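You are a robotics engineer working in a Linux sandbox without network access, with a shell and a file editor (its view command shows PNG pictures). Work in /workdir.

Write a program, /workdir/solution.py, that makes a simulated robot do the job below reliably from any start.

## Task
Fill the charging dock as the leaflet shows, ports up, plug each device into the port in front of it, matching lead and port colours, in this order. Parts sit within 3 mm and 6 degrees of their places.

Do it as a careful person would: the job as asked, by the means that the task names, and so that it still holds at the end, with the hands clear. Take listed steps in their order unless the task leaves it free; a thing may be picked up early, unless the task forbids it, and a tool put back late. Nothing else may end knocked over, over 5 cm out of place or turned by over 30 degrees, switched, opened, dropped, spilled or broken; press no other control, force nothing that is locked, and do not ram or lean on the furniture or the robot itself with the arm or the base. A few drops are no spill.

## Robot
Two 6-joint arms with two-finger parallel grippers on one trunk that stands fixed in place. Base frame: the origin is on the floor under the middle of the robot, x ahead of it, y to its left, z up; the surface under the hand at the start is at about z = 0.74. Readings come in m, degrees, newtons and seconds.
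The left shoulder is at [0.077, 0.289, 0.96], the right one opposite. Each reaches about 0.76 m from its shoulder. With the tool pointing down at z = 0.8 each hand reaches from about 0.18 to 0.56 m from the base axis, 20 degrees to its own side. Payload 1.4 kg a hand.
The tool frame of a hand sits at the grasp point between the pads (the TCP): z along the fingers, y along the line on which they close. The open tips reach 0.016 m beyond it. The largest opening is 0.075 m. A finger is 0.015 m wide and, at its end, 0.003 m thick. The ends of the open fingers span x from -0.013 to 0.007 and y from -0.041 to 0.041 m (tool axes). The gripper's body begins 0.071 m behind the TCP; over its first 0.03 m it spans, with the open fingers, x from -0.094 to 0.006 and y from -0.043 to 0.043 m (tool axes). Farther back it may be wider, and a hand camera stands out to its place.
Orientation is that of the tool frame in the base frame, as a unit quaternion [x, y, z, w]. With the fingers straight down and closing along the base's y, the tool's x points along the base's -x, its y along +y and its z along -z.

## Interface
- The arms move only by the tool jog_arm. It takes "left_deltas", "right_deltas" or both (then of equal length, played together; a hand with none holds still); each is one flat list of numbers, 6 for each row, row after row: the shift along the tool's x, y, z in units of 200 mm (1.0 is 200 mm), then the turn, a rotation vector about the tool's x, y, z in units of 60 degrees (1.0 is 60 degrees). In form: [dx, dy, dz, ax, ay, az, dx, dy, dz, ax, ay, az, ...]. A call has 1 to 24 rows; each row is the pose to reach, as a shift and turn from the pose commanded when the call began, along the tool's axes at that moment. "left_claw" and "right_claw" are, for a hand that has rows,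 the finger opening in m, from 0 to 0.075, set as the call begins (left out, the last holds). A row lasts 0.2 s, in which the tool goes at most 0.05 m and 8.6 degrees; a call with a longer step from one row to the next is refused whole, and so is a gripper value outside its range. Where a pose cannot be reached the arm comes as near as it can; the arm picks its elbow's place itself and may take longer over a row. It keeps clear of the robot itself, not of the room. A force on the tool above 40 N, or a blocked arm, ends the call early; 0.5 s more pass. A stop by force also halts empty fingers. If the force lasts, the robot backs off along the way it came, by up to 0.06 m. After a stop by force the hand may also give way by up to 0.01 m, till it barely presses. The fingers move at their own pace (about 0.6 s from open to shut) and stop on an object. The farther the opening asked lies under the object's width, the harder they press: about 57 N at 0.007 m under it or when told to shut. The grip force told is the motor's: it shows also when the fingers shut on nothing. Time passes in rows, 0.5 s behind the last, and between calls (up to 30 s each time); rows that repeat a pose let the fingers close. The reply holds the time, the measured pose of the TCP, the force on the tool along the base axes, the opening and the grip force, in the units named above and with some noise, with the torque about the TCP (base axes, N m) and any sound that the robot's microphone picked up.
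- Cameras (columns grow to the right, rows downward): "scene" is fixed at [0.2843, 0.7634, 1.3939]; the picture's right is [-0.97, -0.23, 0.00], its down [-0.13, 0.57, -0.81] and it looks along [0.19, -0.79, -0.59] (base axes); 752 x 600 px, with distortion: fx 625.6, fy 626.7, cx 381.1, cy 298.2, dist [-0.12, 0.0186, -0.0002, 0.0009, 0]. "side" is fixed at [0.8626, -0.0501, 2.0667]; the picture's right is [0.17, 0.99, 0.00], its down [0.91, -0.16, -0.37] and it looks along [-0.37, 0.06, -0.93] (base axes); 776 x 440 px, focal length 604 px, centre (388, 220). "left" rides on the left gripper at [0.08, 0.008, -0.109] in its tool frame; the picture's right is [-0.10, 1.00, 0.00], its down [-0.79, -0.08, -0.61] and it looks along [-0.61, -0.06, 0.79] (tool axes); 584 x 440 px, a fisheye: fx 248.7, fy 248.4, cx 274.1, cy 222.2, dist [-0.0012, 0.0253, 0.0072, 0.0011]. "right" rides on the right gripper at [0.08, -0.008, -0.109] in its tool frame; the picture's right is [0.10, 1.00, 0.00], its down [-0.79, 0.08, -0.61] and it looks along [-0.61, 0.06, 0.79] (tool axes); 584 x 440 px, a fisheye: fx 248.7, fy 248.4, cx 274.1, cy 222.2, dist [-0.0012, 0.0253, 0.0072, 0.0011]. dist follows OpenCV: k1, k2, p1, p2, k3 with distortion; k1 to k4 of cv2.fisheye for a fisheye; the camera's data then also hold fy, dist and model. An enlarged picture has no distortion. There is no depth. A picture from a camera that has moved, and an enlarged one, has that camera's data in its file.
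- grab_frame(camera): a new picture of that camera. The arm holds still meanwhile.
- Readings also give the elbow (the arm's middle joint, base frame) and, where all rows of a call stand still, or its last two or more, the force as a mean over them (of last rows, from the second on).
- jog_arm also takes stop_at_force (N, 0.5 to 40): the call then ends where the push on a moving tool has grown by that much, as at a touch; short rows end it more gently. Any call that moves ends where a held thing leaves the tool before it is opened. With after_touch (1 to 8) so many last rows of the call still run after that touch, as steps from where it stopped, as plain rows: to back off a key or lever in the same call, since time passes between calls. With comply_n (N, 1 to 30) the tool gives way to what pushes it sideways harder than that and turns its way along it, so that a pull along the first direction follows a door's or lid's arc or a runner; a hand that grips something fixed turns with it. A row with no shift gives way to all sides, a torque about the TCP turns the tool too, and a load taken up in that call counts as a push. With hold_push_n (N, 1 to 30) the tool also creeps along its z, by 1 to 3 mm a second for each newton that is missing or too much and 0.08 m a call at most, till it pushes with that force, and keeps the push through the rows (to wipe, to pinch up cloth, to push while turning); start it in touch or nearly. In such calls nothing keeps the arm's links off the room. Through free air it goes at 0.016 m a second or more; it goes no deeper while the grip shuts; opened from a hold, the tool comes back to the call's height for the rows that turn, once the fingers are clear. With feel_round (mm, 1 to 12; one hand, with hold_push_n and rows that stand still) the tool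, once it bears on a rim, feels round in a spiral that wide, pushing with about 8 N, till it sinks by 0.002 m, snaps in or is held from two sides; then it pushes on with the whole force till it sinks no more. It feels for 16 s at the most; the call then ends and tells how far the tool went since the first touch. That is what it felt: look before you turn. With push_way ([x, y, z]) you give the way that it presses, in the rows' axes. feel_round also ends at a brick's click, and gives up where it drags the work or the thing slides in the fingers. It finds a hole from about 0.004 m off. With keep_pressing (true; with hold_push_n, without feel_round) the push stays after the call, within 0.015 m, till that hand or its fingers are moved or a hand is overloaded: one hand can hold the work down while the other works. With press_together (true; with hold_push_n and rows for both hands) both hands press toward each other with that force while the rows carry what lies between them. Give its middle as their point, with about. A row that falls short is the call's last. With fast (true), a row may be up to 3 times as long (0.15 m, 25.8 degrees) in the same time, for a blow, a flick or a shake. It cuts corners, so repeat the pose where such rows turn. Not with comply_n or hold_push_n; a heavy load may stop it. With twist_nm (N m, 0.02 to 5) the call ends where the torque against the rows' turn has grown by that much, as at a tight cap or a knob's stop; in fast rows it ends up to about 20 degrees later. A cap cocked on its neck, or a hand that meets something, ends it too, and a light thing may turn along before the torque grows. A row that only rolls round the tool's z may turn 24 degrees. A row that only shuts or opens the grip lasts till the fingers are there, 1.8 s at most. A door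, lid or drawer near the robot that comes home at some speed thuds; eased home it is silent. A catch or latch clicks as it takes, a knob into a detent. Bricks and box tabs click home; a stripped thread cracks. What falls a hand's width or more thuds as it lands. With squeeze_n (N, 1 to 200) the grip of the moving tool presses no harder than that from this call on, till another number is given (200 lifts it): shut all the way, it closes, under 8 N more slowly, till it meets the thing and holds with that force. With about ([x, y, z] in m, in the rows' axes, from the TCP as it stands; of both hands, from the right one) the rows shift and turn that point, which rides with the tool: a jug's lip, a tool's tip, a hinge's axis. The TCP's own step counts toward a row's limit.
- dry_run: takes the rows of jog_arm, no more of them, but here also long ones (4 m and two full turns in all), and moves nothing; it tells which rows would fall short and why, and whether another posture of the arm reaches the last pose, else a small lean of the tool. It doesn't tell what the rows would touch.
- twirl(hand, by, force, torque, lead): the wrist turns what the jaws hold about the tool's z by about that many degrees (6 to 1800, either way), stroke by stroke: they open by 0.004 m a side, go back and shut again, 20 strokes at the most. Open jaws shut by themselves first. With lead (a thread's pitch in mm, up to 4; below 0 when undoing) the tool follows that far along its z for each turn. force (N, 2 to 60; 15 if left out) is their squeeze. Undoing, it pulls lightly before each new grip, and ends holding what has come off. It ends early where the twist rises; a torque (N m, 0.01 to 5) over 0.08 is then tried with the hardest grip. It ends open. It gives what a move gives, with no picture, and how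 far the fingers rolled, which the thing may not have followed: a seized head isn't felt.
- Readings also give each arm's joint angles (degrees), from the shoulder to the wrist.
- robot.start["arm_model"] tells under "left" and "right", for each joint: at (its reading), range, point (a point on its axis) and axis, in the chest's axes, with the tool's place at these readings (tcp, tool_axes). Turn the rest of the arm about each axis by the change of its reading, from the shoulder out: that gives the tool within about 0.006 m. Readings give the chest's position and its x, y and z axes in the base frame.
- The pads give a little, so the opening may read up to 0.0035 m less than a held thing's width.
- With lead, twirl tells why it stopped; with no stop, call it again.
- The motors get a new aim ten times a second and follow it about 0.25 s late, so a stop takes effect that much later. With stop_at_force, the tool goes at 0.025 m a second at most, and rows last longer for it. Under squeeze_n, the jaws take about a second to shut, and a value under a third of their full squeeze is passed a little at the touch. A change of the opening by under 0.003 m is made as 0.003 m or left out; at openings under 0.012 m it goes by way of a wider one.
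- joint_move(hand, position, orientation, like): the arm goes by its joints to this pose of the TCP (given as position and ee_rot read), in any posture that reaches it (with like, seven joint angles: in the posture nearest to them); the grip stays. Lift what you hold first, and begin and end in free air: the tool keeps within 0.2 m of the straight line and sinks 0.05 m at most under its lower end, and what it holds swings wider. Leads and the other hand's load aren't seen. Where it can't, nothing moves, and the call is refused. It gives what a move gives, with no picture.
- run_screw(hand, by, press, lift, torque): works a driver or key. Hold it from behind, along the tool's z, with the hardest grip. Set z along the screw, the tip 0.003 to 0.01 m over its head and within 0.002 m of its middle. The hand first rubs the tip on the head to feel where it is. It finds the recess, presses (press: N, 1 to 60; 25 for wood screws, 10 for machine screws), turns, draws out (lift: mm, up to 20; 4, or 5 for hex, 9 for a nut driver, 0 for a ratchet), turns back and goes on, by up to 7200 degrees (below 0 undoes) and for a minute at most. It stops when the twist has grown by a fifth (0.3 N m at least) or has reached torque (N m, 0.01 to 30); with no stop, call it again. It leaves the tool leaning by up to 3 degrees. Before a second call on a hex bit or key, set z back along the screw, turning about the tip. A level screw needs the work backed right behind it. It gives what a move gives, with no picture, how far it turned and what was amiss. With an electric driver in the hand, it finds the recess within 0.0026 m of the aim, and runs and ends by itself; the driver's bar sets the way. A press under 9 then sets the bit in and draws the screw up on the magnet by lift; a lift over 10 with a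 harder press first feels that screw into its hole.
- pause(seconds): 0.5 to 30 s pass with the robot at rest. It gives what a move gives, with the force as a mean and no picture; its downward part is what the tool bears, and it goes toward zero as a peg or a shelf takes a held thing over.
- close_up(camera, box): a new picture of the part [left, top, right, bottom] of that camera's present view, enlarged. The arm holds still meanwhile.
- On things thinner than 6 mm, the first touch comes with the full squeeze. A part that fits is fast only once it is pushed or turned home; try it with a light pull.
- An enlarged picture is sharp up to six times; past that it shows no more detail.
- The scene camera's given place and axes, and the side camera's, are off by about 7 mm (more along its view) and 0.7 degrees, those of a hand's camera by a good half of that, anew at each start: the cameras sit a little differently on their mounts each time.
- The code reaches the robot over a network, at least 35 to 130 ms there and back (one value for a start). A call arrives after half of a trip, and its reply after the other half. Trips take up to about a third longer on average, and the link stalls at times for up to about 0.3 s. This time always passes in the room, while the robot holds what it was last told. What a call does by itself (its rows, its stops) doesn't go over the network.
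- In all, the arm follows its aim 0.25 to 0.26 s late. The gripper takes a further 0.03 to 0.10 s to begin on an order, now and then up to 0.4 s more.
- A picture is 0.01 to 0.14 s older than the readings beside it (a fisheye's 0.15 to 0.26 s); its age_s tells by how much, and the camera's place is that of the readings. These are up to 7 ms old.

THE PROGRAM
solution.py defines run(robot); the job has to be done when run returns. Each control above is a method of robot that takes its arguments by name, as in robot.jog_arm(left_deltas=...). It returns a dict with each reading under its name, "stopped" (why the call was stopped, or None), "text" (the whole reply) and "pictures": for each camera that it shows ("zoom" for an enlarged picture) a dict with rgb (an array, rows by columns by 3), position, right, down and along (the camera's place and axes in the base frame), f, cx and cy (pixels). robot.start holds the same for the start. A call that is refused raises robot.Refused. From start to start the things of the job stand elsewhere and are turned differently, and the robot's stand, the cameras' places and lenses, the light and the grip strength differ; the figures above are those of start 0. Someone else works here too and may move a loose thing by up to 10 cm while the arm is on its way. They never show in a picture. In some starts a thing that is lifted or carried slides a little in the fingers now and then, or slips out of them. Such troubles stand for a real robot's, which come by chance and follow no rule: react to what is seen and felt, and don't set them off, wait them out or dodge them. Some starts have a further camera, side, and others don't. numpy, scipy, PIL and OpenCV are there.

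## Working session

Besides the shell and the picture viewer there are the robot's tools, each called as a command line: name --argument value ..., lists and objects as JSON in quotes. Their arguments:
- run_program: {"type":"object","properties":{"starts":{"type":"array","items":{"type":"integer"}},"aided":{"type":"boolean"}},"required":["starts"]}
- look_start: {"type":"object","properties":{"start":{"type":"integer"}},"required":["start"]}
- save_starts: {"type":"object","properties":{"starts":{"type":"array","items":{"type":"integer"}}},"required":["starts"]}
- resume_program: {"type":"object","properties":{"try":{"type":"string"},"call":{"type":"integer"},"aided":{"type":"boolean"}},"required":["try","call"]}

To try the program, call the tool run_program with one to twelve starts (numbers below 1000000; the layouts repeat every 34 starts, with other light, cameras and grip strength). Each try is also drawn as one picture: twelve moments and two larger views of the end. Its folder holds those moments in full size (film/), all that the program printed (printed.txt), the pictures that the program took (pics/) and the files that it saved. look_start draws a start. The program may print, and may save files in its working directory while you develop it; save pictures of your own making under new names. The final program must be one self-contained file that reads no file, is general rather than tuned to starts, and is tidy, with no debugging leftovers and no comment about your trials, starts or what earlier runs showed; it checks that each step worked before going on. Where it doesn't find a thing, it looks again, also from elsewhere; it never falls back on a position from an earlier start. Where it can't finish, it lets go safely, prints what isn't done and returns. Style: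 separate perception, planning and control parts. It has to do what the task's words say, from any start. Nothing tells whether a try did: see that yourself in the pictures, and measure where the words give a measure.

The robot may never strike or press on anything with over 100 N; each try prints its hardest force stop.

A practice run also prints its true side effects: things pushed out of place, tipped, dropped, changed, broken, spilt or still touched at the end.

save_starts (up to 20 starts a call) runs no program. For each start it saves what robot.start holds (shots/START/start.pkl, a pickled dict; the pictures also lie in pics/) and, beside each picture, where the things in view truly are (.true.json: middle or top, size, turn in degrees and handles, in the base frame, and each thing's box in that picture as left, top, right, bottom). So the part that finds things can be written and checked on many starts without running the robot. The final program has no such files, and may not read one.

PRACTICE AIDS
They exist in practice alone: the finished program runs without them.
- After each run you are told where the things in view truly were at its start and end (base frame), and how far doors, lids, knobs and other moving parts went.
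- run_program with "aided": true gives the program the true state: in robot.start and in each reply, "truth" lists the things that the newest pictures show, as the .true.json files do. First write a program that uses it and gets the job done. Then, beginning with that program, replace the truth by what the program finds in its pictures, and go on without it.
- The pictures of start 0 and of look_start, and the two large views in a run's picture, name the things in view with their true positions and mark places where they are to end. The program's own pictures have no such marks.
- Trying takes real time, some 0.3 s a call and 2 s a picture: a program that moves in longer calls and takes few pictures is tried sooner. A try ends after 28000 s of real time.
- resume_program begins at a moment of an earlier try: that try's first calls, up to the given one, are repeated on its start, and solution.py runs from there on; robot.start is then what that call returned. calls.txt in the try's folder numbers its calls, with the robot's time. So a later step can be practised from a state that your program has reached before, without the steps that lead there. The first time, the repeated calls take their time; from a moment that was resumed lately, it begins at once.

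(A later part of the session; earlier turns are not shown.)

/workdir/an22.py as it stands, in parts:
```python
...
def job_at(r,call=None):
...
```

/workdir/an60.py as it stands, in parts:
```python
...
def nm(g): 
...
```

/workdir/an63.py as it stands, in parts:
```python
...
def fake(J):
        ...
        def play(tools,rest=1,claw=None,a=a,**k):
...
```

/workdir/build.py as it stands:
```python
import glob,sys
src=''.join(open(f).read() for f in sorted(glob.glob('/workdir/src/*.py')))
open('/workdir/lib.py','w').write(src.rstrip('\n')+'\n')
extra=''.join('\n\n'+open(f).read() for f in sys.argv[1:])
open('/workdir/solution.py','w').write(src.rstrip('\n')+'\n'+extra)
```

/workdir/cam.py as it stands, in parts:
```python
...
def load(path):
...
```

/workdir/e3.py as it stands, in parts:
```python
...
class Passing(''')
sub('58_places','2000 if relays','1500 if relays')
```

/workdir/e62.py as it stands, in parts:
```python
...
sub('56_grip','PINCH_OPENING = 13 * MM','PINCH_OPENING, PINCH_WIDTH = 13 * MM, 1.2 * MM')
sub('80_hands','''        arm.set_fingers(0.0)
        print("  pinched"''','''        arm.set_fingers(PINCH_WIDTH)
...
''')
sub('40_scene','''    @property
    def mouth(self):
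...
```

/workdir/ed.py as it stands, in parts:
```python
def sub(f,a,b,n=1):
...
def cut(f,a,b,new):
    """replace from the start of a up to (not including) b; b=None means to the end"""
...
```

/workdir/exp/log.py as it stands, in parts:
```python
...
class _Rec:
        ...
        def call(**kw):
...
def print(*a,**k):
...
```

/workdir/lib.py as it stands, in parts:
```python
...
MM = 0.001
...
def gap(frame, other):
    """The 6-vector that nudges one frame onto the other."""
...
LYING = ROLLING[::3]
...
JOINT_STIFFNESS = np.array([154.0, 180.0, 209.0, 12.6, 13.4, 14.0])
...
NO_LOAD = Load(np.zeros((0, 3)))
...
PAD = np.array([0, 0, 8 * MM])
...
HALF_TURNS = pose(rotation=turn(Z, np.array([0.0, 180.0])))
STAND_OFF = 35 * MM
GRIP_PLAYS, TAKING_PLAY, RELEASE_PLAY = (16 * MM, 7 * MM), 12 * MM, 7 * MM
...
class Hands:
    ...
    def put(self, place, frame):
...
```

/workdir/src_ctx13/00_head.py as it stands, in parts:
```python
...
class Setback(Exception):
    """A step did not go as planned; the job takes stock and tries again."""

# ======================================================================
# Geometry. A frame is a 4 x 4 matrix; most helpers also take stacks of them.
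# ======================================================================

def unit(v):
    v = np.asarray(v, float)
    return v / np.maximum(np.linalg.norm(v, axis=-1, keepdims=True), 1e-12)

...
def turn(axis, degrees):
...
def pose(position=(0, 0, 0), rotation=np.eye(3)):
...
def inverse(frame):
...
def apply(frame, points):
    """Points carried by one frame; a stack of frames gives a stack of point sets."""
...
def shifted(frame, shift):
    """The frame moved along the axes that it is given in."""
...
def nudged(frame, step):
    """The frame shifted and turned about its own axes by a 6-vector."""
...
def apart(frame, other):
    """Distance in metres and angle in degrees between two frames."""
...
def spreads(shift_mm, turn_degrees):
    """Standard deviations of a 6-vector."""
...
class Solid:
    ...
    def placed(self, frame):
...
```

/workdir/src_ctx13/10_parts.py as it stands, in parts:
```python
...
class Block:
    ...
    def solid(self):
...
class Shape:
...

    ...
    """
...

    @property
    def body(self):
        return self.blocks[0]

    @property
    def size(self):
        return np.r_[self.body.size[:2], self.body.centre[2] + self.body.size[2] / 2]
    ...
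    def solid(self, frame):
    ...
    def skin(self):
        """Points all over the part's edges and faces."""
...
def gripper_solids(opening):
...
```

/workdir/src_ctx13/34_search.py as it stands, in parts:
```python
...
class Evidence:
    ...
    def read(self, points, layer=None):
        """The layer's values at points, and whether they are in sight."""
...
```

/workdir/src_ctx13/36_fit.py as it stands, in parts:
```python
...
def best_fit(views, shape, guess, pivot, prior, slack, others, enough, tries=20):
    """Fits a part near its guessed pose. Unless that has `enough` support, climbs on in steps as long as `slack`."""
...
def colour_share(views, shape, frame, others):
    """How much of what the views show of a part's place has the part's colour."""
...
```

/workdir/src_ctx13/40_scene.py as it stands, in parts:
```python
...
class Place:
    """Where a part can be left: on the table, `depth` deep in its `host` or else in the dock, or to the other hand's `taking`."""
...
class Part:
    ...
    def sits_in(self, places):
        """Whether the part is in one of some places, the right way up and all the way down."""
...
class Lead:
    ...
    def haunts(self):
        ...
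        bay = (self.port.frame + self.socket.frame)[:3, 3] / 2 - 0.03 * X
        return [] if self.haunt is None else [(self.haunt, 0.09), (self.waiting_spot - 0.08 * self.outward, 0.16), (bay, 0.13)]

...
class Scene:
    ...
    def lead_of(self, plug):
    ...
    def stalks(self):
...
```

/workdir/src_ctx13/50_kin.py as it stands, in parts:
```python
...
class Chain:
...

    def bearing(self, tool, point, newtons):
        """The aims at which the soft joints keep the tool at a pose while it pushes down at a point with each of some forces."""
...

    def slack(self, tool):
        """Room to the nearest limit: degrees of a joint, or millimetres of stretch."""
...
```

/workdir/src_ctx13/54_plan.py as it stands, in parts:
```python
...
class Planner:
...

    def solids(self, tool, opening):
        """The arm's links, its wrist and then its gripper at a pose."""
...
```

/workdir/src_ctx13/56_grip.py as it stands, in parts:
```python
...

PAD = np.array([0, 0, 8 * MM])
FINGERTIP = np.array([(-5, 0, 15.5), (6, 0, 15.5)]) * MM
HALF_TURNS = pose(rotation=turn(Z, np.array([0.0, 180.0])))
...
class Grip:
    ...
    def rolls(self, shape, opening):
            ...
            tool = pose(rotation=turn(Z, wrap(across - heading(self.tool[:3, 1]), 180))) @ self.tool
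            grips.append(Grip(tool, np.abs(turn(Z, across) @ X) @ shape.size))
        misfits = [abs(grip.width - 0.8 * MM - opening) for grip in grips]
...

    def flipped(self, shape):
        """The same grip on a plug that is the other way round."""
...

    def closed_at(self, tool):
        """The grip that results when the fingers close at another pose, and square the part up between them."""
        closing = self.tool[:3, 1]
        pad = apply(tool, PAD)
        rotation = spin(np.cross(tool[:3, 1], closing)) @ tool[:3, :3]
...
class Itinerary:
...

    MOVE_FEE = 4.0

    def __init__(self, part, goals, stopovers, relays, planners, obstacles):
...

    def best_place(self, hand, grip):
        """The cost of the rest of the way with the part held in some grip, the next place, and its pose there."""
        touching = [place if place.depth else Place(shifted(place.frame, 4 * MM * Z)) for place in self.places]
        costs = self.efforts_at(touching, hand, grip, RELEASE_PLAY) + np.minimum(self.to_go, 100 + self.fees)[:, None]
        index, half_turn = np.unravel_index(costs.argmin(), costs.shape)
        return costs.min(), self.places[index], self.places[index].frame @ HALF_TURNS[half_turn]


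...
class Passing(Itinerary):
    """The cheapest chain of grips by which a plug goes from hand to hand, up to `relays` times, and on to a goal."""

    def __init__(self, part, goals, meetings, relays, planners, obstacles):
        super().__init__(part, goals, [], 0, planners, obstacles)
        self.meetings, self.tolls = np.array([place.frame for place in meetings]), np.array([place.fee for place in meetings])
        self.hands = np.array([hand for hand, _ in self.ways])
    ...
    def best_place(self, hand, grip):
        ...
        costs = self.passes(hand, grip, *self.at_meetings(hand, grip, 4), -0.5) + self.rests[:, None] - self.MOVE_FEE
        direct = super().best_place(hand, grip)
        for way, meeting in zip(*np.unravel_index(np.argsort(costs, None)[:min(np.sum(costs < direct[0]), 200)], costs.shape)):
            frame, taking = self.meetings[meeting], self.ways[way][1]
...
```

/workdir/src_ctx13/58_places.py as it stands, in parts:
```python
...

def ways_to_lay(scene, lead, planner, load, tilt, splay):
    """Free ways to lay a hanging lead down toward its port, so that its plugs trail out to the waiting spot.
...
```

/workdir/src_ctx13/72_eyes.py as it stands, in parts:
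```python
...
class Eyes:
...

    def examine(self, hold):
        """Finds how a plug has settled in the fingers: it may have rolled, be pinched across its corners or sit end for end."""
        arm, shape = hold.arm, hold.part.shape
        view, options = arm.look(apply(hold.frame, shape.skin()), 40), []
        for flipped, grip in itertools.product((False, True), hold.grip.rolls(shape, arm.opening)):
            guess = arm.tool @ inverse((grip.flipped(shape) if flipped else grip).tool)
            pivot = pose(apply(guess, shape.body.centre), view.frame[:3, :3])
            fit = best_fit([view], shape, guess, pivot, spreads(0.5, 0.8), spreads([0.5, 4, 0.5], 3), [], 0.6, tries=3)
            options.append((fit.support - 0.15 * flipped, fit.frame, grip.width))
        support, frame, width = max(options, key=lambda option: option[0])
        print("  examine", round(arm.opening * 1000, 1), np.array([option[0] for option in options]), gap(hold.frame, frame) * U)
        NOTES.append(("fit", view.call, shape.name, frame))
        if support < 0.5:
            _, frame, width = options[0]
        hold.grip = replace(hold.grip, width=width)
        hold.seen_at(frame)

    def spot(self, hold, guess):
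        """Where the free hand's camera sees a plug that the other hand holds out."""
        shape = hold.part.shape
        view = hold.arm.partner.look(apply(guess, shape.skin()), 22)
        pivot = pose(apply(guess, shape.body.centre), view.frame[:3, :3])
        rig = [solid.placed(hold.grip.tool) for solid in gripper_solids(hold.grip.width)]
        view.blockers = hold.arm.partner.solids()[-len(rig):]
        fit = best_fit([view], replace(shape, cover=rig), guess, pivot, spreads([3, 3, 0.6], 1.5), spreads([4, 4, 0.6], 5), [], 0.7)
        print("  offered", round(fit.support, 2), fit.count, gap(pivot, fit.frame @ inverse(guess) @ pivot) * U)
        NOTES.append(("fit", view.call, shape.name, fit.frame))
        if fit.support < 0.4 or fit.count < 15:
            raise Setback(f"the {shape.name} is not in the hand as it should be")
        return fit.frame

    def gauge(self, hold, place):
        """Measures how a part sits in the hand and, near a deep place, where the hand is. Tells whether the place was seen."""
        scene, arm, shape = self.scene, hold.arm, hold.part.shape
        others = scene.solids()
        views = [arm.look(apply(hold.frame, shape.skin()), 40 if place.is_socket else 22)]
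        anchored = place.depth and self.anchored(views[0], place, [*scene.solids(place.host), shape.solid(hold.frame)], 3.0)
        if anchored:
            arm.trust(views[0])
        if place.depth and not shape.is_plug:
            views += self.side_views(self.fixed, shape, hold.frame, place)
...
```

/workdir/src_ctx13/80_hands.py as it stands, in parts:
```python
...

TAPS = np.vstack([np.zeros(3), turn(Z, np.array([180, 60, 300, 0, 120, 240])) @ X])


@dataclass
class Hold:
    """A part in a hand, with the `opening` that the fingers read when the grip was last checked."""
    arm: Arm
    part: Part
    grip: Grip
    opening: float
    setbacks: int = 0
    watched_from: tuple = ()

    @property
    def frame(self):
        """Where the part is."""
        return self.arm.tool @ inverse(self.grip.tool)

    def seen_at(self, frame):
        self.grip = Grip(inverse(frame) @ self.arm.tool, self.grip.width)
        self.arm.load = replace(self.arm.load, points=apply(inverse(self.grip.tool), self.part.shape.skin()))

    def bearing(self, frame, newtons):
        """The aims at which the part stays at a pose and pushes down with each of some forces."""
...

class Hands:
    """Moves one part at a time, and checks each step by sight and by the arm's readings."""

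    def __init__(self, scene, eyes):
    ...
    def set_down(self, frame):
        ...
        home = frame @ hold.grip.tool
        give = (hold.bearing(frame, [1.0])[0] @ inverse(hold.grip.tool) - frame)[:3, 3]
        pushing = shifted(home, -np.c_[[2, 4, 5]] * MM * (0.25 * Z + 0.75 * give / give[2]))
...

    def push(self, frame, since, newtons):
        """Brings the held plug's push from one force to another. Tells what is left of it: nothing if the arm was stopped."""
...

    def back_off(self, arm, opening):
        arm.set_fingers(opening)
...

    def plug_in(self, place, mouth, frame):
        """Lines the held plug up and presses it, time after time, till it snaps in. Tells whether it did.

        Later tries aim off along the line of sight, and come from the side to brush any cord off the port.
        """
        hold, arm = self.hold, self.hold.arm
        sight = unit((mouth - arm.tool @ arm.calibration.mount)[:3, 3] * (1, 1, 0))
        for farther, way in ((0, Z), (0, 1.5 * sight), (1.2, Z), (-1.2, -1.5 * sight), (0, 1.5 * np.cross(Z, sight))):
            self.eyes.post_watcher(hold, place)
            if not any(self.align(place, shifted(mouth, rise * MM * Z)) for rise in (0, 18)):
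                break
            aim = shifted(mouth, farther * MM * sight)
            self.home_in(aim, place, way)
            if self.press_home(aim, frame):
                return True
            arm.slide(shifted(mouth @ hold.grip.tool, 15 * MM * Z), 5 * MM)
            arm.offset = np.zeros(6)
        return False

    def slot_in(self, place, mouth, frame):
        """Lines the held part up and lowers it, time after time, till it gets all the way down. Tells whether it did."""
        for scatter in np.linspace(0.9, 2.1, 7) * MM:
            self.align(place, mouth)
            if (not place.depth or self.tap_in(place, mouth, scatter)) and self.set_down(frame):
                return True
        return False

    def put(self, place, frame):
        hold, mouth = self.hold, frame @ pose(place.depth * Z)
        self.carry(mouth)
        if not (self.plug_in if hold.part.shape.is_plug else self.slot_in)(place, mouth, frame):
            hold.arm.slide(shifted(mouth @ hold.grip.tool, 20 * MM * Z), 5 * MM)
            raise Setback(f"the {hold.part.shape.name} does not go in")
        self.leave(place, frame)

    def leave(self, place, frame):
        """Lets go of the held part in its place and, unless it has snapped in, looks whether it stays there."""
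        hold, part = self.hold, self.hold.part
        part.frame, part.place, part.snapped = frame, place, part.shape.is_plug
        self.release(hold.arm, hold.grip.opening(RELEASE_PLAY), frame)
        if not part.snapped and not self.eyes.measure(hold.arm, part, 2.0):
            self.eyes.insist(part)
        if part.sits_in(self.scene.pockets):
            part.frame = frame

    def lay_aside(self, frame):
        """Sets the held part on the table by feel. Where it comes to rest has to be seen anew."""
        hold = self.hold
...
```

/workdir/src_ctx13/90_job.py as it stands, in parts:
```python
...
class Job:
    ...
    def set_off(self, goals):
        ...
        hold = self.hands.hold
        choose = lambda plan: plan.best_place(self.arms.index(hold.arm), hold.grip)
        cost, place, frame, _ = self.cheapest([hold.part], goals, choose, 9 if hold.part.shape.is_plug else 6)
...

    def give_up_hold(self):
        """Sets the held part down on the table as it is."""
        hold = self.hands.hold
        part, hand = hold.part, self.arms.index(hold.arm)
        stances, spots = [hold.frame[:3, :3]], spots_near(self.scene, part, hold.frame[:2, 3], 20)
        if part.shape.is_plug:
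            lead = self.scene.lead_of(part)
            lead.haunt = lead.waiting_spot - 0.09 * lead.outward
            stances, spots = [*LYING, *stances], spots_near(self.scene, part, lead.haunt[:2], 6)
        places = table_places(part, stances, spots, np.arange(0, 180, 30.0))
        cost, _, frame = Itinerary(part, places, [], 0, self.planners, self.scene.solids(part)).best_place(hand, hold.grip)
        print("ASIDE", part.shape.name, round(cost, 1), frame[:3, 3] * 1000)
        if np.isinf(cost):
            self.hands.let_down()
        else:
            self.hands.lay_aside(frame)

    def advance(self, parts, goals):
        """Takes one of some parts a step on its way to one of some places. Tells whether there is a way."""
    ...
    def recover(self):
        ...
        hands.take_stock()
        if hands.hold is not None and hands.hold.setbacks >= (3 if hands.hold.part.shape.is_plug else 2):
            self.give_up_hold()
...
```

```bash
cd /workdir && cat ed.py an69.py an60.py; sed -n 1,173p src/00_head.py | grep -n "^def \|^class \|^[A-Z_]* =" ; grep -n "LEAD_LENGTH\|LEASH" src/10_parts.py; grep -n -A12 "^def plug\b\|^def plug(" src/10_parts.py; grep -n "^[A-Z_, ]* = " src/10_parts.py
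```

```text
def sub(f,a,b,n=1):
    f='/workdir/src/'+f+'.py'; s=open(f).read(); assert s.count(a)>=1,(f,a); assert n!=1 or s.count(a)==1,('many',f,a); open(f,'w').write(s.replace(a,b))
def cut(f,a,b,new):
    """replace from the start of a up to (not including) b; b=None means to the end"""
    f='/workdir/src/'+f+'.py'; s=open(f).read(); assert s.count(a)==1,(f,a,s.count(a)); i=s.index(a); j=len(s) if b is None else s.index(b,i+1); open(f,'w').write(s[:i]+new+s[j:])
def add(f,new): open('/workdir/src/'+f+'.py','a').write(new)
from an60 import *
import re
for s,a,b,T in (('55',505,660,[(633,-213),(670,-220)]),('67',530,700,[(539,-148),(572,-128)]),('69',530,690,[(660,-164),(691,-186)])):
    r=Run('029_start'+s); print('==',s,T); out=[]
    for l in open(r.d+'/out.txt'):
        m=re.match(r'\[(\d+)\]\s+(\S+)(.*)',l)
        if m and a<=int(m[1])<=b and m[2] in('spot','SETBACK','plug','NOTUG'):
            c=int(m[1])
            if m[2]=='spot':
                p=np.array(m[3].replace('[',' ').replace(']',' ').split()[1:],float); d=min(np.linalg.norm(p[:2]-t) for t in T)
                o=[n for n in r.notes if n[0]=='option' and c<n[1]<=c+3]
                out.append(f'{c}:({p[0]:.0f},{p[1]:.0f})'+('*' if d<45 else '')+(f'{max(n[4] for n in o):.2f}' if o else ''))
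            else: out.append(m[2]+m[3][:24])
    print(*out)
from an22 import *
def fix(J):
    J.scene.stand=ROBOT_STAND
    for a in J.arms: a.planner.mishaps=[]
    return J
def nm(g): 
    return f"t{np.degrees(np.arccos(-g.tool[2,2])):.0f} h{apply(g.tool,PAD)[2]*1000:.0f} w{g.width*1000:.0f}"
if __name__=='__main__':
  for x in sys.argv[1:]:
    s,c=x.split(':'); r=Run('028_start'+s); J=fix(job_at(r,int(c))); S=J.scene; H=J.hands.hold
    goal=dict(S.lead_of(H.part).ends)[H.part]; t=time.time()
    choose=lambda plan: plan.best_place(J.arms.index(H.arm),H.grip)
    cost,place,frame,_=J.cheapest([H.part],[goal],choose,9)
    print(x,H.arm.name,nm(H.grip),round(cost,1),frame[:3,3]*1000,frame[:3,2],place.taking and nm(place.taking),round(time.time()-t))
13:MM = 0.001
14:TABLE_Z = 0.74
18:class Setback(Exception):
26:def unit(v):
31:def dot(a, b):
35:def cross_matrix(vector):
39:def spin(vector):
45:def turn(axis, degrees):
49:def pose(position=(0, 0, 0), rotation=np.eye(3)):
55:def inverse(frame):
59:def apply(frame, points):
65:def shifted(frame, shift):
70:def nudged(frame, step):
75:def gap(frame, other):
81:def apart(frame, other):
87:def adjoint(frame):
93:def line(start, goal, step=10 * MM, degrees=4.0):
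100:def flat_pose(x, y, z, yaw):
104:def yaw_of(frame):
108:def heading(vector):
112:def wrap(degrees, period=360.0):
116:def spreads(shift_mm, turn_degrees):
121:def lattice(xs, ys, zs):
125:CUBE = lattice(*[(-0.5, 0.5)] * 3)
128:class Solid:
169:def in_sight(eye, points, solids, margin=MM):
20:CORD_RADIUS, LEAD_LENGTH, LEASH = 1.75 * MM, 0.38, 0.26
8:DOCK_SIZE = np.array([140, 260, 36]) * MM
9:DOCK_SOLIDS = [Solid.box(pose(-DOCK_SIZE[2] / 2 * Z), DOCK_SIZE), Solid.box(pose((0, 0, -0.032)), (0.026, 0.306, 0.008))]
10:ROW_X = 27 * MM
11:PORT_X = -43 * MM
12:SLOT_Y = np.array([112, 56, 0, -56, -112]) * MM
13:BAY_Y = np.array([84, 28, -28, -84]) * MM
14:SLOT_SIZE = np.array([56.7, 5.7]) * MM
15:POCKET_SIZES = np.array([[60.2, 11.3], [59.2, 27.2], [47.2, 18.2], [41.2, 33.2]]) * MM
16:SLOT_DEPTH, POCKET_DEPTH = 16 * MM, 22 * MM
17:COLOURS = ("red", "white", "blue", "yellow")
18:RING_SIZE = np.array([30, 36, 1]) * MM
19:SOCKET_RIM, SOCKET_HOLE = np.array([(5.2, 11.0), (3.8, 9.7)]) * MM
20:CORD_RADIUS, LEAD_LENGTH, LEASH = 1.75 * MM, 0.38, 0.26
31:TINTS = {
103:DIVIDER = Shape("divider", [Block.upright(55.5, 4.5, 0, 60, 1.3, "grey")])
104:RACK = Shape("rack", [Block.upright(80, 219, 0, 20.5, 0.3, "wood")])
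105:RACK_SLOTS = pose(lattice([0], np.arange(-88, 93, 36), [5]) * MM)
106:DEVICES = (
112:WIDE_PLUGS = tuple(Shape(f"wide {colour} plug", [Block.upright(9, 16.8, 8.7, 34.4, 1.6, colour),
114:NARROW_PLUGS = tuple(Shape(f"narrow {colour} plug", [Block.upright(7.5, 12.9, 6.5, 32.2, 1.3, colour),
119:FINGER_Z, FINGER_BACK, FINGER_THICKNESS = (-71, -62, -12, 15.5), (-94, -85, -31, -5), (28, 28, 7.7, 3)
120:FINGER_FRONT = 6
121:WIDE_OPEN = 0.075
122:PALM = Solid.box(pose((-0.044, 0, -0.086)), (0.1, 0.1, 0.03))
123:WRIST_SOLIDS = [Solid.box(pose((-0.044, 0, -0.16)), (0.075, 0.075, 0.13)),
125:ROBOT_STAND = [Solid.box(pose((0.06, y, 0.9)), (0.15, 0.14, 0.32)) for y in (-0.295, 0.295)]
```

```bash
cd /workdir && cat > an70.py <<'E'
import sys,glob,pickle,re,numpy as np
np.set_printoptions(linewidth=200,suppress=True,precision=0)
for d in sorted(glob.glob('runs/02[89]_*')):
    try: log=pickle.load(open(d+'/log.pkl','rb'))[0]
    except Exception as e: continue
    L=open(d+'/out.txt').read().splitlines()
    for i,l in enumerate(L):
        m=re.match(r'\[(\d+)\] PASS (\w+)',l)
        if m:
            k=int(m[1]); h=m[2]
            nxt=next((x for x in L[i+1:] if 'offered' in x or 'SETBACK' in x),None)
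            if not nxt: continue
            k2=int(re.match(r'\[(\d+)\]',nxt)[1])
            def ang(k):
                while h+'_joint angles' not in log[k][2]: k-=1
                return np.array(log[k][2][h+'_joint angles'])[[0,1,3,4,5,6]]
            dlt=ang(k2)-ang(k)
            print(d[5:],k,h,dlt,round(np.linalg.norm(dlt)),nxt[:60] if 'SETBACK' in nxt else '')
E
python3 an70.py | awk '{print}' | sort -t']' -k2 -n | tail -30
```

```text
028_start38 575 right [  34.  -20.   40. -122.   44.  -67.] 156 [578] SETBACK a pose is out of reach
029_start57 865 left [-29. -55.  80. -77. -69. -73.] 162 
029_start66 1218 right [ -9.   3. -29.  -1. -39. 154.] 162 
029_start66 845 right [-21.   0.  -9. -22. -54. 154.] 166 
028_start48 1376 left [-34. -65.  85. -43. -78. -86.] 168 
028_start36 588 left [  5. -60.  98. -76. -19. 104.] 173 
028_start36 765 left [-35. -29.  32.  -6. -26. 169.] 180 
028_start51 1081 left [-27. -72. 112. -61. -30.  98.] 181 
029_start66 1289 right [  8. -71. 110. -83. -50. -81.] 182 
029_start67 451 left [ -27.  -40.   58.  -89.  -57. -133.] 186 
028_start37 1078 left [-29. -53.  88. -96. -75. -94.] 187 [1081] SETBACK the narrow white plug slipped out
029_start68 1082 right [ -11.  -41.  114. -108.  -78.   47.] 187 
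028_start45 881 left [ -29.  -54.   82. -100.  -56. -117.] 193 
028_start50 487 left [-39. -38.  58. -24. -34. 171.] 194 
029_start68 926 right [  13.  -34.   30.  -48.   32. -180.] 194 
029_start59 391 left [-39. -35.  55. -50. -39. 168.] 195 
029_start57 1013 left [-33. -41.  70. -47. -42. 168.] 200 
029_start57 486 left [ -16.  -63.   90.  -93.  -46. -133.] 202 
029_start63 639 left [ -28.  -55.   60.  -45.  -83. -158.] 203 
029_start65 599 right [-20.   6. -22.  18. -37. 198.] 204 
029_start59 536 left [-43. -47.  79. -59. -40. 165.] 207 
029_start68 649 left [-38. -29.  44. -48. -40. 188.] 208 
029_start56 510 right [  17.  -49.   45.   -8.   20. -198.] 210 
029_start68 1019 right [  -5.  -40.  101. -113.  -28.  139.] 211 
029_start69 1123 right [  -0.  -45.  127. -146.  -43.   59.] 212 
029_start64 1031 left [-33. -36.  69. -51. -85. 173.] 216 
029_start57 774 left [  -6.  -68.   83.  -65.  -10. -181.] 221 
028_start45 713 left [ -11.  -50.  123. -121.  -45.  135.] 229 
029_start68 972 left [-43. -45.  70.  -8. -53. 203.] 230 
029_start63 1057 left [-43. -37.  65. -39. -92. 212.] 250 
```

```bash
cd /workdir && cat > e1.py <<'E'
from ed import *
# --- grips
cut('56_grip','    def flipped(self, shape):','    def closed_at','')
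sub('56_grip','''            grips.append(Grip(tool, np.abs(turn(Z, across) @ X) @ shape.size))''','''            grips.append(Grip(tool, np.abs(turn(Z, across) @ X) @ shape.size).closed_at(tool))''')
sub('56_grip','''        closing = self.tool[:3, 1]
        pad =''','''        closing = unit(self.tool[:3, 1] * (1, 1, 0))
        pad =''')
sub('56_grip','''    MOVE_FEE = 4.0
''','''    MOVE_FEE, WINDING_FEE = 4.0, 0.0
''')
sub('56_grip','''    def best_place(self, hand, grip):
        """The cost of the rest of the way with the part held in some grip, the next place, and its pose there."""
        touching = [place if place.depth else Place(shifted(place.frame, 4 * MM * Z)) for place in self.places]
        costs = self.efforts_at(touching, hand, grip, RELEASE_PLAY) + np.minimum(self.to_go, 100 + self.fees)[:, None]
        index, half_turn = np.unravel_index(costs.argmin(), costs.shape)
        return costs.min(), self.places[index], self.places[index].frame @ HALF_TURNS[half_turn]
''','''    def winding(self, hand, start, tools):
        """A fee for turning the joints far from a pose, which winds a cord round the hand."""
        chain = self.planners[hand].chain
        return self.WINDING_FEE * np.sum(((chain.solve(tools)[0] - chain.solve(start)[0]) / 130) ** 2, -1)

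    def best_place(self, hand, grip, tool):
        """The cost of the rest of the way from a tool pose with the part held in some grip, the next place, and its pose there."""
        touching = [place if place.depth else Place(shifted(place.frame, 4 * MM * Z)) for place in self.places]
        frames = np.array([place.frame for place in self.places])[:, None] @ HALF_TURNS
        costs = self.efforts_at(touching, hand, grip, RELEASE_PLAY) + self.winding(hand, tool, frames @ grip.tool)
        costs += np.minimum(self.to_go, 100 + self.fees)[:, None]
        index, half_turn = np.unravel_index(costs.argmin(), costs.shape)
        return costs.min(), self.places[index], frames[index, half_turn]
''')
sub('56_grip','''and on to a goal."""

    def __init__(self, part, goals, meetings''','''and on to a goal."""

    WINDING_FEE = 1.0

    def __init__(self, part, goals, meetings''')
sub('56_grip','''    def best_place(self, hand, grip):
        """As a grip''','''    def best_place(self, hand, grip, tool):
        """As a grip''')
sub('56_grip','''        direct = super().best_place(hand, grip)
''','''        costs += self.winding(hand, tool, self.meetings @ grip.tool)
        direct = super().best_place(hand, grip, tool)
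''')
sub('90_job','plan.best_place(self.arms.index(hold.arm), hold.grip)','plan.best_place(self.arms.index(hold.arm), hold.grip, hold.arm.tool)')
# --- kinematics
cut('50_kin','    def bearing(self','    def slack','''    def bearing(self, tool, point, forces):
        """The aims at which the soft joints keep the tool at a pose while it pushes at a point with each of some forces."""
        angles = self.solve(tool)[0]
        points, axes, model = self.links(angles)
        aims = angles + np.degrees(forces @ np.cross(axes, point - points).T / JOINT_STIFFNESS)
        aims = np.clip(aims, np.minimum(self.limits[:, 0] + 4, angles), np.maximum(self.limits[:, 1] - 4, angles))
        return self.forward(aims) @ inverse(model) @ tool

''')
# --- eyes
cut('72_eyes','    def examine(self, hold):',None,'''    def examine(self, hold):
        """Finds how a plug has settled in the fingers: it may have rolled or be pinched across its corners."""
        arm, shape = hold.arm, hold.part.shape
        view, options = arm.look(apply(hold.frame, shape.skin()), 40), []
        for grip in hold.grip.rolls(shape, arm.opening):
            guess = arm.tool @ inverse(grip.tool)
            pivot = pose(apply(guess, shape.body.centre), view.frame[:3, :3])
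            fit = best_fit([view], shape, guess, pivot, spreads(0.5, 0.8), spreads([0.5, 4, 0.5], 3), [], 0.6, tries=3)
            options.append((fit.support, fit.frame if fit.support > 0.55 else guess, grip.width))
        _, frame, width = max(options, key=lambda option: option[0])
        print("  examine", round(arm.opening * 1000, 1), np.array([option[0] for option in options]), gap(hold.frame, frame) * U)
        NOTES.append(("fit", view.call, shape.name, frame))
        hold.grip = replace(hold.grip, width=width)
        hold.seen_at(frame)

    def spot(self, hold, guess):
        """Where the free hand's camera sees a plug that the other hand holds out; the guess if it doesn't make it out."""
        shape, middle = hold.part.shape, pose(hold.part.shape.body.centre)
        view = hold.arm.partner.look(apply(guess, shape.skin()), 22)
        pivot = pose(apply(guess, shape.body.centre), view.frame[:3, :3])
        rig = [solid.placed(hold.grip.tool) for solid in gripper_solids(hold.grip.width)]
        view.blockers = hold.arm.partner.solids()[-len(rig):]
        fit = best_fit([view], replace(shape, cover=rig), guess, pivot, spreads([3, 3, 0.6], [1.2, 1.2, 2]),
                       spreads([4, 4, 0.6], [2, 2, 5]), [], 0.7)
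        print("  offered", round(fit.support, 2), fit.count, gap(pivot, fit.frame @ inverse(guess) @ pivot) * U)
        NOTES.append(("fit", view.call, shape.name, fit.frame))
        shift, angle = apart(hold.frame @ middle, fit.frame @ middle)
        plausible = shift < 9 * MM and angle < 12
        return fit.frame if fit.count >= 15 and fit.support > (0.4 if plausible else 0.75) else guess

    def gauge(self, hold, place):
        """Measures how a part sits in the hand and, near a deep place, where the hand is. Tells whether the place was seen."""
        scene, arm, shape = self.scene, hold.arm, hold.part.shape
        others = scene.solids()
        views = [arm.look(apply(hold.frame, shape.skin()), 40 if place.is_socket else 22)]
        anchored = place.depth and self.anchored(views[0], place, [*scene.solids(place.host), shape.solid(hold.frame)], 3.0)
        if anchored:
            arm.trust(views[0])
        if place.depth and not shape.is_plug:
            views += self.side_views(self.fixed, shape, hold.frame, place)
        prior = spreads([1.5, 0.4, 1.5], [0.8, 2, 0.8]) if len(views) > 1 else spreads([0.5, 0.4, 0.5], [0.8, 0.6, 0.8])
        fit = best_fit(views, shape, hold.frame, arm.tool @ pose(PAD), prior, spreads([4, 0.5, 4], [1, 9, 1]), others,
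                       0.8 if len(views) > 1 else -1 if hold.sure else 0.6)
        share = colour_share(views[:1], shape, fit.frame, others)
        print("  gauge", shape.name, len(views), round(fit.support, 2), fit.count, round(share, 2), gap(hold.frame, fit.frame) * U)
        for view in views: NOTES.append(("fit", view.call, shape.name, fit.frame))
        seen = fit.support > (0.6 if share < 0.35 and not shape.is_plug else 0.45)
        if seen:
            hold.seen_at(fit.frame)
        seen_from_side = shape.is_plug and self.gauge_from_side(hold, place, views[0].eye)
        hold.sure = hold.sure or (seen and seen_from_side)
        if not (seen or seen_from_side or hold.sure):
            raise Setback(f"the {shape.name} is not in the hand as it should be")
        return anchored

    def gauge_from_side(self, hold, place, eye):
        """Measures what the hand's own camera tells badly: how far off a held plug's tip is, and its lean. Tells whether it could."""
        shape, tip = hold.part.shape, hold.frame[:3, 3]
        sight = unit(tip - eye)
        across = unit(np.cross(hold.arm.tool[:3, 1], sight))
        pivot = pose(tip, np.c_[across, np.cross(sight, across), sight])
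        for view in self.side_views([hold.arm.partner, *self.fixed], shape, hold.frame, place):
            fit = best_fit([view], shape, hold.frame, pivot, spreads([0.6, 0.3, 2.5], [0.3, 2.5, 0.3]),
                           spreads([0.6, 0.3, 4], [0.3, 7, 0.3]), self.scene.solids() + self.scene.stalks(), 0.7)
            print("  side", round(fit.support, 2), fit.count, gap(hold.frame, fit.frame) * U)
            NOTES.append(("fit", view.call, shape.name, fit.frame))
            if fit.support > 0.5:
                hold.seen_at(fit.frame)
                return True
        return False
''')
E
python3 e1.py; cat an22.py an64.py an63.py; sed -n 1,93p src/52_calib.py | grep -n "def " 
```

```text
import sys,pickle,time
from rp import *
import lib
from lib import *
exec(open('exp/snap.py').read())
def job_at(r,call=None):
    sn=pickle.load(open(r.d+'/snaps.pkl','rb')); k=max(c for c in sn if call is None or c<=call) if call is None or any(c<=call for c in sn) else min(sn)
    J=load_job(sn[k],None,vars(lib))
    if J.scene.bare.shape!=J.scene.cells.shape[:2]: J.scene.bare=np.zeros(J.scene.cells.shape[:2],bool)
    for a in J.arms:
        if not hasattr(a,'partner'): a.partner,a.snapped=J.arms[a is J.arms[0]],False
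        if not hasattr(a,'heard'):
            a.heard=set()
            for p in J.scene.plugs: p.snapped=bool(p.depth)
    return J
if __name__=='__main__':
    r=Run('018_start4'); J=job_at(r)
    ks=[k for k in r.files if r.log[k][0]=='grab_frame' and 45<k<73]
    views=[r.view(k) for k in ks]; print(ks)
    part=J.scene.devices[1]; part.frame=None
    ev=J.eyes.evidence(views,part); shape=part.shape
    corners = (*TABLE_AREA[0], TABLE_Z + 3 * MM), (*TABLE_AREA[1], TABLE_Z + shape.size[2])
    print(blobs(shape,ev,*corners,20)*1000)
    for st,tb in ((STANDING,False),(LYING,True)):
        for sc,f,flat in search(shape,ev,*corners,st,tb):
            t=time.time()
            fit=fit_part(views,shape,f,pose(apply(f,shape.body.centre)),spreads([8,8,1],[.5,.5,10]),J.scene.solids(part),WIDE_REACHES[:4])
            print(round(sc,2),flat,apply(f,shape.body.centre)*1000,round(fit.support,2),fit.count,apply(fit.frame,shape.body.centre)*1000,round(time.time()-t,1))
from an63 import *
import re
def set_view(a,v):
    tool=v.frame@inverse(a.calibration.mount); a.offset=np.zeros(6); a.reading=a.command=a.calibration.reading_for(tool)
    a.offset=gap(a.calibration.true_tool(a.reading),tool); a.look=lambda *x,**k: v
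if __name__=='__main__':
  ims=[]
  for s in sys.argv[1:]:
    r=Run('028_start'+s); sn=pickle.load(open(r.d+'/snaps.pkl','rb')); L=open(r.d+'/out.txt').read().split('\n')
    want=False
    for l in L:
        m=re.match(r'\[(\d+)\]\s+(\S+)',l)
        if not m: continue
        c=int(m[1])
        if m[2]=='PUT': want=c
        if m[2]=='gauge' and 'plug' in l and want:
            J=fix(job_at(r,want)); H=J.hands.hold; want=False
            if H is None: continue
            v=r.view(c); set_view(H.arm,v); print(s,c,H.part.shape.name,end=''); t=time.time()
            J.eyes.examine(H)
from an60 import *
lib.NOTES=[]
def fake(J):
    for a in J.arms:
        def play(tools,rest=1,claw=None,a=a,**k):
            a.command=a.reading=a.calibration.reading_for(tools[-1]@inverse(nudged(np.eye(4),a.offset)))
            a.rows=getattr(a,'rows',0)+len(tools)
            if claw is not None: a.opening=claw
            return True
        a.play=play
    return J
if __name__=='__main__':
  for s in sys.argv[1:]:
    r=Run('028_start'+s); J=fake(fix(job_at(r))); S=J.scene
    print(s,[p.shape.name for p in S.loose_ends()],S.surveyed)
    for p in S.plugs+S.devices:
        if p.frame is None: continue
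        t=time.time(); n=[]
        try:
            for a in J.eyes.visits(p): n.append(a.name[0]+str(int(1000*np.linalg.norm((a.tool@a.calibration.mount)[:3,3]-p.middle))))
        except Setback as e: n.append(str(e))
        print(p.shape.name,n,round(time.time()-t,1))
16:    def __init__(self, chain, nominal_mount):
23:    def mount(self):
27:    def posture(self, reading):
36:    def bent(self, posture):
44:    def true_tool(self, reading):
47:    def displacement(self):
52:    def reading_for(self, tool):
58:    def camera_and_slopes(self, posture):
65:    def add_sighting(self, reading, camera, dock, information):
72:    def add_seat(self, mount, information):
77:    def refit(self, rounds):
```

```bash
cd /workdir && cat > e2.py <<'E'
from ed import *
sub('54_plan','''    def solids(self, tool, opening):''','''    def toward(self, start, goal):
        """As much of the short way from one pose to another as is within reach. The turn is given up before the shift."""
        start, goal = start @ pose(PAD), goal @ pose(PAD)
        shares = np.repeat([(1, 1), (1, 0.6), (1, 0.3), (1, 0), (0.5, 0), (0, 0)], 3, 1)
        tools = nudged(start, shares * gap(start, goal)) @ pose(-PAD)
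        return tools[np.minimum(self.slack(tools), 3).argmax()]

    def solids(self, tool, opening):''')
sub('56_grip','PAD = np.array([0, 0, 8 * MM])\n','')
sub('54_plan','''# ======================================================================

@dataclass
class Load:''','''# ======================================================================

PAD = np.array([0, 0, 8 * MM])


@dataclass
class Load:''')
cut('80_hands','TAPS = ','    @property\n    def frame','''TAPS = np.vstack([np.zeros(3), turn(Z, np.array([180, 60, 300, 0, 120, 240])) @ X])
SWAY = np.c_[np.interp(range(19), (-1, 2, 9, 18), (0, 1, 1, 0))] * (turn(Z, 45.0 * np.arange(19)) @ X)
PRESSES = (5, 0), (10, 0), (10, 3.5), (15, 0), (20, 0), (13, 5), (24, 0), (28, 0), (18, 6), (32, 0), (36, 0)


@dataclass
class Hold:
    """A part in a hand, with the `opening` that the fingers read when the grip was last checked.

    The grip is `sure` once it has been seen from two sides. A plug may be `caught_in` a socket that it was pressed onto.
    """
    arm: Arm
    part: Part
    grip: Grip
    opening: float
    sure: bool = False
    caught_in: Place = None
    setbacks: int = 0
    watched_from: tuple = ()

''')
cut('80_hands','    def bearing(self, frame, newtons):','\n\nclass Hands','''    def bearing(self, frame, forces):
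        """The aims at which the part stays at a pose and pushes with each of some forces."""
        return self.arm.chain.bearing(frame @ self.grip.tool, frame[:3, 3], forces)
''')
sub('80_hands','hold.bearing(frame, [1.0])[0] @','hold.bearing(frame, -Z) @')
cut('80_hands','    def push(self','    def back_off','''    def push(self, frame, since, newtons, sway=0):
        """Brings the held plug's downward push from one force to another, and then adds a side force that goes round.

        Tells what is left of the push: nothing if the arm was stopped.
        """
        forces = -np.c_[np.linspace(since, newtons, max(4, int(abs(newtons - since) / 6) + 2))] * Z
        try:
            self.hold.arm.play(self.hold.bearing(frame, np.vstack([forces, forces[-1] + sway * SWAY]) if sway else forces))
        except Setback as setback:
            print("  STOP", setback)
            return 0
        return newtons

    def press_home(self, mouth, frame):
        """Presses the held plug onto its port, harder and harder, and sways it now and then. Tells whether it is heard to snap in."""
        hold, arm = self.hold, self.hold.arm
        entered, pushed = shifted(mouth, -2.5 * MM * Z), 0
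        arm.heard.discard("snap")
        arm.slide(entered @ hold.grip.tool, 1.2 * MM)
        print("  dip", gap(frame, hold.frame) * U, arm.force)
        for newtons, sway in PRESSES:
            pushed = self.push(entered, pushed, newtons, sway)
            print("  press", newtons, sway, gap(frame, hold.frame) * U, arm.force, arm.heard)
            missed = (hold.frame - frame)[2, 3] < -(6 + 0.5 * newtons) * MM
            if "snap" in arm.heard or missed or np.linalg.norm(arm.force) > 32:
                break
        if "snap" in arm.heard:
            entered, pushed = frame, self.push(frame, pushed, min(newtons + 3, 20))
        self.push(entered, self.push(entered, pushed, pushed / 2), 0)
        print("  down", gap(frame, hold.frame) * U, arm.force, "snap" in arm.heard)
        return "snap" in arm.heard

    def reseat(self, place):
        """Presses the held plug into a port that it stands in already, and leaves it there."""
        frame = min(place.frame @ HALF_TURNS, key=lambda frame: apart(frame, self.hold.frame)[1])
        self.leave(place, frame, self.press_home(frame @ pose(4 * MM * Z), frame))

    def unplug(self):
        """Pulls the held plug, harder and harder, till it is heard to pop out."""
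        hold, frame, pushed = self.hold, self.hold.frame, 0
        for newtons in (10, 17, 24, 31):
            pushed = self.push(frame, pushed, -newtons)
            print("  pull", newtons, gap(frame, hold.frame) * U, hold.arm.force, hold.arm.heard)
            if "pop" in hold.arm.heard:
                hold.arm.heard.discard("pop")
                return self.lift()
        self.push(frame, pushed, 0)
        self.reseat(hold.part.place)
        raise Setback(f"the {hold.part.shape.name} does not come out")

    def hand_over(self, frame, grip):
        """Holds the plug out at a pose, where the other hand takes it in a grip."""
        hold, giver, taker, obstacles = self.hold, self.hold.arm, self.hold.arm.partner, self.scene.obstacles()
        self.eyes.call(giver)
        taker.reopen(grip.opening(TAKING_PLAY), obstacles)
        giver.travel(frame @ hold.grip.tool, obstacles, pace=0.7)
        self.check_hold()
        frame, tool = hold.frame, taker.planner.toward(frame @ grip.tool, hold.frame @ grip.tool)
        taker.travel(tool @ pose(-STAND_OFF * Z), obstacles)
        for distance in (14 * MM, 0):
            frame = self.eyes.spot(hold, frame)
            tool = taker.planner.toward(tool, frame @ grip.tool)
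            taker.settle(tool @ pose(-distance * Z), 0.5)
        grip = grip.closed_at(inverse(frame) @ taker.tool)
        taker.set_fingers(0.0)
        print("  taken", taker.opening * 1000, grip.width * 1000, taker.force)
        if abs(taker.opening - grip.width) > 2.5 * MM:
            self.back_off(taker, grip.opening(TAKING_PLAY))
            raise Setback(f"the {taker.name} hand missed the {hold.part.shape.name}")
        self.hold = Hold(taker, hold.part, grip, taker.opening)
        taker.load, giver.load = giver.load, NO_LOAD
        self.hold.seen_at(self.hold.frame)
        self.back_off(giver, hold.grip.opening(RELEASE_PLAY))
        self.examine_hold()

''')
cut('80_hands','    def plug_in(self','    def slot_in','''    def plug_in(self, place, mouth, frame):
        """Lines the held plug up and presses it, time after time, till it snaps in. Tells whether it did.

        Later tries aim off along the line of sight, and come from the side to brush any cord off the port.
        After a press in vain a device may hang on the plug, unless its socket is seen again.
        """
        hold, arm = self.hold, self.hold.arm
        sight = unit((mouth - arm.tool @ arm.calibration.mount)[:3, 3] * (1, 1, 0))
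        self.eyes.post_watcher(hold, place)
        if not any(self.align(place, shifted(mouth, rise * MM * Z)) for rise in (0, 18)):
            return False
        for farther, way in ((0, Z), (0, 1.5 * sight), (1.2, -1.5 * sight), (-1.2, 1.5 * np.cross(Z, sight))):
            aim = shifted(mouth, farther * MM * sight)
            self.home_in(aim, place, Z if hold.caught_in else way)
            if self.press_home(aim, frame):
                return True
            arm.slide(shifted(mouth @ hold.grip.tool, 12 * MM * Z), 5 * MM)
            self.check_hold()
            hold.sure, hold.caught_in = False, place if place.is_socket else None
            offset, arm.offset = arm.offset, np.zeros(6)
            self.eyes.post_watcher(hold, place)
            if not self.align(place, mouth):
                arm.offset = offset
        return False

''')
cut('80_hands','    def put(self','    def lay_aside','''    def put(self, place, frame):
        hold, shape, mouth = self.hold, self.hold.part.shape, frame @ pose(place.depth * Z)
        self.carry(mouth)
        if not (self.plug_in if shape.is_plug else self.slot_in)(place, mouth, frame):
            hold.arm.slide(shifted(mouth @ hold.grip.tool, (12 if hold.caught_in else 20) * MM * Z), 5 * MM)
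            raise Setback(f"the {shape.name} does not go in")
        self.leave(place, frame, shape.is_plug)

    def leave(self, place, frame, snapped):
        """Lets go of the held part in its place and, unless it has snapped in, looks whether it stays there."""
        hold, part = self.hold, self.hold.part
        part.frame, part.place, part.snapped = frame, place, snapped
        self.release(hold.arm, hold.grip.opening(RELEASE_PLAY), frame)
        if not snapped and not self.eyes.measure(hold.arm, part, 2.0):
            self.eyes.insist(part)
        part.snapped = snapped or (part.shape.is_plug and self.eyes.is_home(part))
        if part.sits_in(self.scene.pockets):
            part.frame = frame

''')
sub('72_eyes','''        if anchored:
            arm.trust(views[0])
        if place.depth and not''','''        if anchored:
            arm.trust(views[0])
            hold.caught_in = None
        if place.depth and not''')
sub('58_places','''def ways_to_lay(''','''def lay_bys(scene, plug, grip):
    """Places to leave a held plug: best flat on the table by its lead's waiting spot, with its tail toward the port."""
    lead = scene.lead_of(plug)
    stances = [*LYING, hand_rotation(0, 15) @ grip.tool[:3, :3].T]
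    places = table_places(plug, stances, spots_near(scene, plug, lead.lay_by[:2], 6), np.arange(0, 360, 30.0))
    fee = lambda frame: 2 * frame[:3, 2] @ lead.outward + 3 * abs(frame[2, 2]) + np.linalg.norm(frame[:3, 3] - lead.lay_by) / 0.03
    return [Place(shifted(place.frame, drop * MM * Z), fee=fee(place.frame) + drop / 4) for place in places for drop in (0, 10, 20)]


def ways_to_lay(''')
sub('40_scene','''    @property
    def haunts(self):''','''    @property
    def lay_by(self):
        return self.waiting_spot - 0.07 * self.outward

    @property
    def haunts(self):''')
sub('40_scene','(self.waiting_spot - 0.08 * self.outward, 0.16)','(self.lay_by, 0.16)')
cut('90_job','    def give_up_hold','    def advance','''    def give_up_hold(self):
        """Sets the held part down on the table; a plug that is caught in its socket is left there."""
        scene, hold, part = self.scene, self.hands.hold, self.hands.hold.part
        if hold.caught_in:
            return self.hands.reseat(hold.caught_in)
        if part.shape.is_plug:
            scene.lead_of(part).haunt, places = scene.lead_of(part).lay_by, lay_bys(scene, part, hold.grip)
        else:
            places = table_places(part, [hold.frame[:3, :3]], spots_near(scene, part, hold.frame[:2, 3], 20), np.arange(0, 180, 30.0))
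        plan = Itinerary(part, places, [], 0, self.planners, scene.solids(part))
        cost, _, frame = plan.best_place(self.arms.index(hold.arm), hold.grip, hold.arm.tool)
        print("ASIDE", part.shape.name, round(cost, 1), frame[:3, 3] * 1000, frame[:3, 2])
        if np.isfinite(cost):
            self.hands.lay_aside(frame)
        elif not part.shape.is_plug:
            self.hands.let_down()

''')
sub('90_job','''                return True
            self.hands.lift()
''','''                return True
            if part.shape.is_plug and part.place in goals:
                self.hands.reseat(part.place)
                return True
            self.hands.lift()
''')
sub('90_job','(3 if hands.hold.part.shape.is_plug else 2)','(1 if hands.hold.part.shape.is_plug else 2)')
E
python3 e2.py && python3 build.py exp/log.py && cat > an71.py <<'E'
from an63 import *
import re
# offline: lay-by plans for every snapshot with a held plug
for s in sys.argv[1:]:
    r=Run('029_start'+s); sn=pickle.load(open(r.d+'/snaps.pkl','rb'))
    for c in sorted(sn):
        if c<400: continue
        J=fake(job_at(r,c)); H=J.hands.hold
        if H is None or not H.part.shape.is_plug: continue
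        t=time.time(); print(s,c,H.arm.name,nm(H.grip),end=' ')
        try: J.give_up_hold()
        except Setback as e: print('SETBACK',e)
E
python3 an71.py 56 67 2>&1 | cut -c1-170
```

```text
56 446 left t53 h23 w17 ASIDE wide red plug 1.4 [271.23 -34.66 744.5 ] [0.5  0.87 0.  ]
56 493 right t53 h35 w8 ASIDE narrow red plug 1.5 [ 272.33 -111.24  746.45] [ 0.5  -0.87  0.  ]
56 510 right t64 h31 w8 ASIDE narrow red plug 0.8 [ 272.33 -111.24  746.45] [ 0.5  -0.87  0.  ]
56 519 right t54 h37 w8 ASIDE narrow red plug 1.1 [ 272.33 -111.24  746.45] [ 0.5  -0.87  0.  ]
56 827 right t53 h21 w17 ASIDE wide white plug 1.0 [ 263.34 -201.22  744.5 ] [ 0.87 -0.5   0.  ]
56 870 right t127 h6 w8 ASIDE narrow white plug 0.2 [ 300.33 -172.76  746.45] [0.5  0.87 0.  ]
56 881 left t53 h29 w13 ASIDE narrow white plug 0.1 [ 272.33 -144.76  743.75] [0.5  0.87 0.  ]
56 964 left t53 h23 w17 ASIDE wide blue plug 1.5 [ 235.34 -138.77  744.5 ] [0.87 0.5  0.  ]
56 1010 right t92 h5 w13 ASIDE narrow blue plug -0.5 [ 272.33 -228.76  743.75] [0.5  0.87 0.  ]
56 1021 left t53 h26 w13 ASIDE narrow blue plug 0.8 [ 237.24 -165.67  743.75] [0.87 0.5  0.  ]
56 1056 left t53 h26 w13 ASIDE narrow blue plug 0.8 [ 237.24 -165.67  743.75] [0.87 0.5  0.  ]
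56 1070 left t53 h26 w13 ASIDE narrow blue plug 0.8 [ 237.24 -165.67  743.75] [0.87 0.5  0.  ]
56 1113 right t52 h22 w13 ASIDE narrow blue plug -0.5 [ 272.33 -228.76  743.75] [0.5  0.87 0.  ]
56 1234 right t53 h22 w17 ASIDE wide yellow plug 0.3 [ 235.34 -306.77  744.5 ] [0.87 0.5  0.  ]
56 1278 right t70 h28 w13 ASIDE narrow yellow plug -0.3 [ 237.24 -277.67  743.75] [0.87 0.5  0.  ]
56 1290 left t126 h4 w8 ASIDE narrow yellow plug 2.4 [ 254.   -276.65  746.45] [ 0. -1.  0.]
56 1303 right t9 h26 w13 ASIDE narrow yellow plug 3.9 [ 254.06 -269.99  733.94] [-0.    0.1   0.99]
67 451 left t90 h6 w17 ASIDE wide red plug 1.4 [243.23  21.34 744.5 ] [0.5  0.87 0.  ]
67 464 right t53 h28 w17 ASIDE wide red plug 2.6 [235.34  50.78 744.5 ] [ 0.87 -0.5   0.  ]
67 508 left t53 h21 w13 ASIDE narrow red plug -0.3 [237.24 -25.67 743.75] [0.87 0.5  0.  ]
67 740 left t52 h23 w17 ASIDE wide white plug -0.6 [271.23 -90.66 744.5 ] [0.5  0.87 0.  ]
67 786 right t128 h5 w8 ASIDE narrow white plug -0.6 [272.33 -88.76 746.45] [0.5  0.87 0.  ]
67 797 left t25 h28 w13 ASIDE narrow white plug 3.5 [280.51 -74.89 734.27] [0.08 0.15 0.99]
67 807 left t19 h27 w13 ASIDE narrow white plug 3.7 [281.48 -73.39 733.89] [0.03 0.07 1.  ]
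67 819 right t54 h34 w13 ASIDE narrow white plug 1.0 [272.33 -83.24 743.75] [ 0.5  -0.87  0.  ]
67 831 left t26 h32 w13 ASIDE narrow white plug 1.6 [271.13 -78.34 737.52] [0.56 0.33 0.76]
67 843 right t127 h4 w13 ASIDE narrow white plug -0.0 [282.   -91.35 743.75] [0. 1. 0.]
67 855 left t40 h24 w13 ASIDE narrow white plug 3.6 [277.96 -92.96 735.68] [ 0.21 -0.36  0.91]
67 940 left t53 h22 w17 ASIDE wide blue plug 1.6 [235.34 -54.77 744.5 ] [0.87 0.5  0.  ]
67 985 right t129 h5 w8 ASIDE narrow blue plug 0.3 [ 300.33 -144.76  746.45] [0.5  0.87 0.  ]
67 995 left t53 h27 w13 ASIDE narrow blue plug -0.1 [ 272.33 -144.76  743.75] [0.5  0.87 0.  ]
67 1075 right t53 h22 w17 ASIDE wide yellow plug 0.2 [ 243.23 -174.66  744.5 ] [0.5  0.87 0.  ]
67 1118 right t129 h6 w8 ASIDE narrow yellow plug 0.1 [ 282.   -203.35  746.45] [0. 1. 0.]
67 1124 right t53 h36 w8 ASIDE narrow yellow plug 1.7 [ 270.27 -198.41  743.78] [ 0.61 -0.7   0.37]
67 1168 right t90 h41 w8 ASIDE narrow yellow plug 3.4 [ 272.33 -195.24  756.45] [ 0.5  -0.87  0.  ]
```

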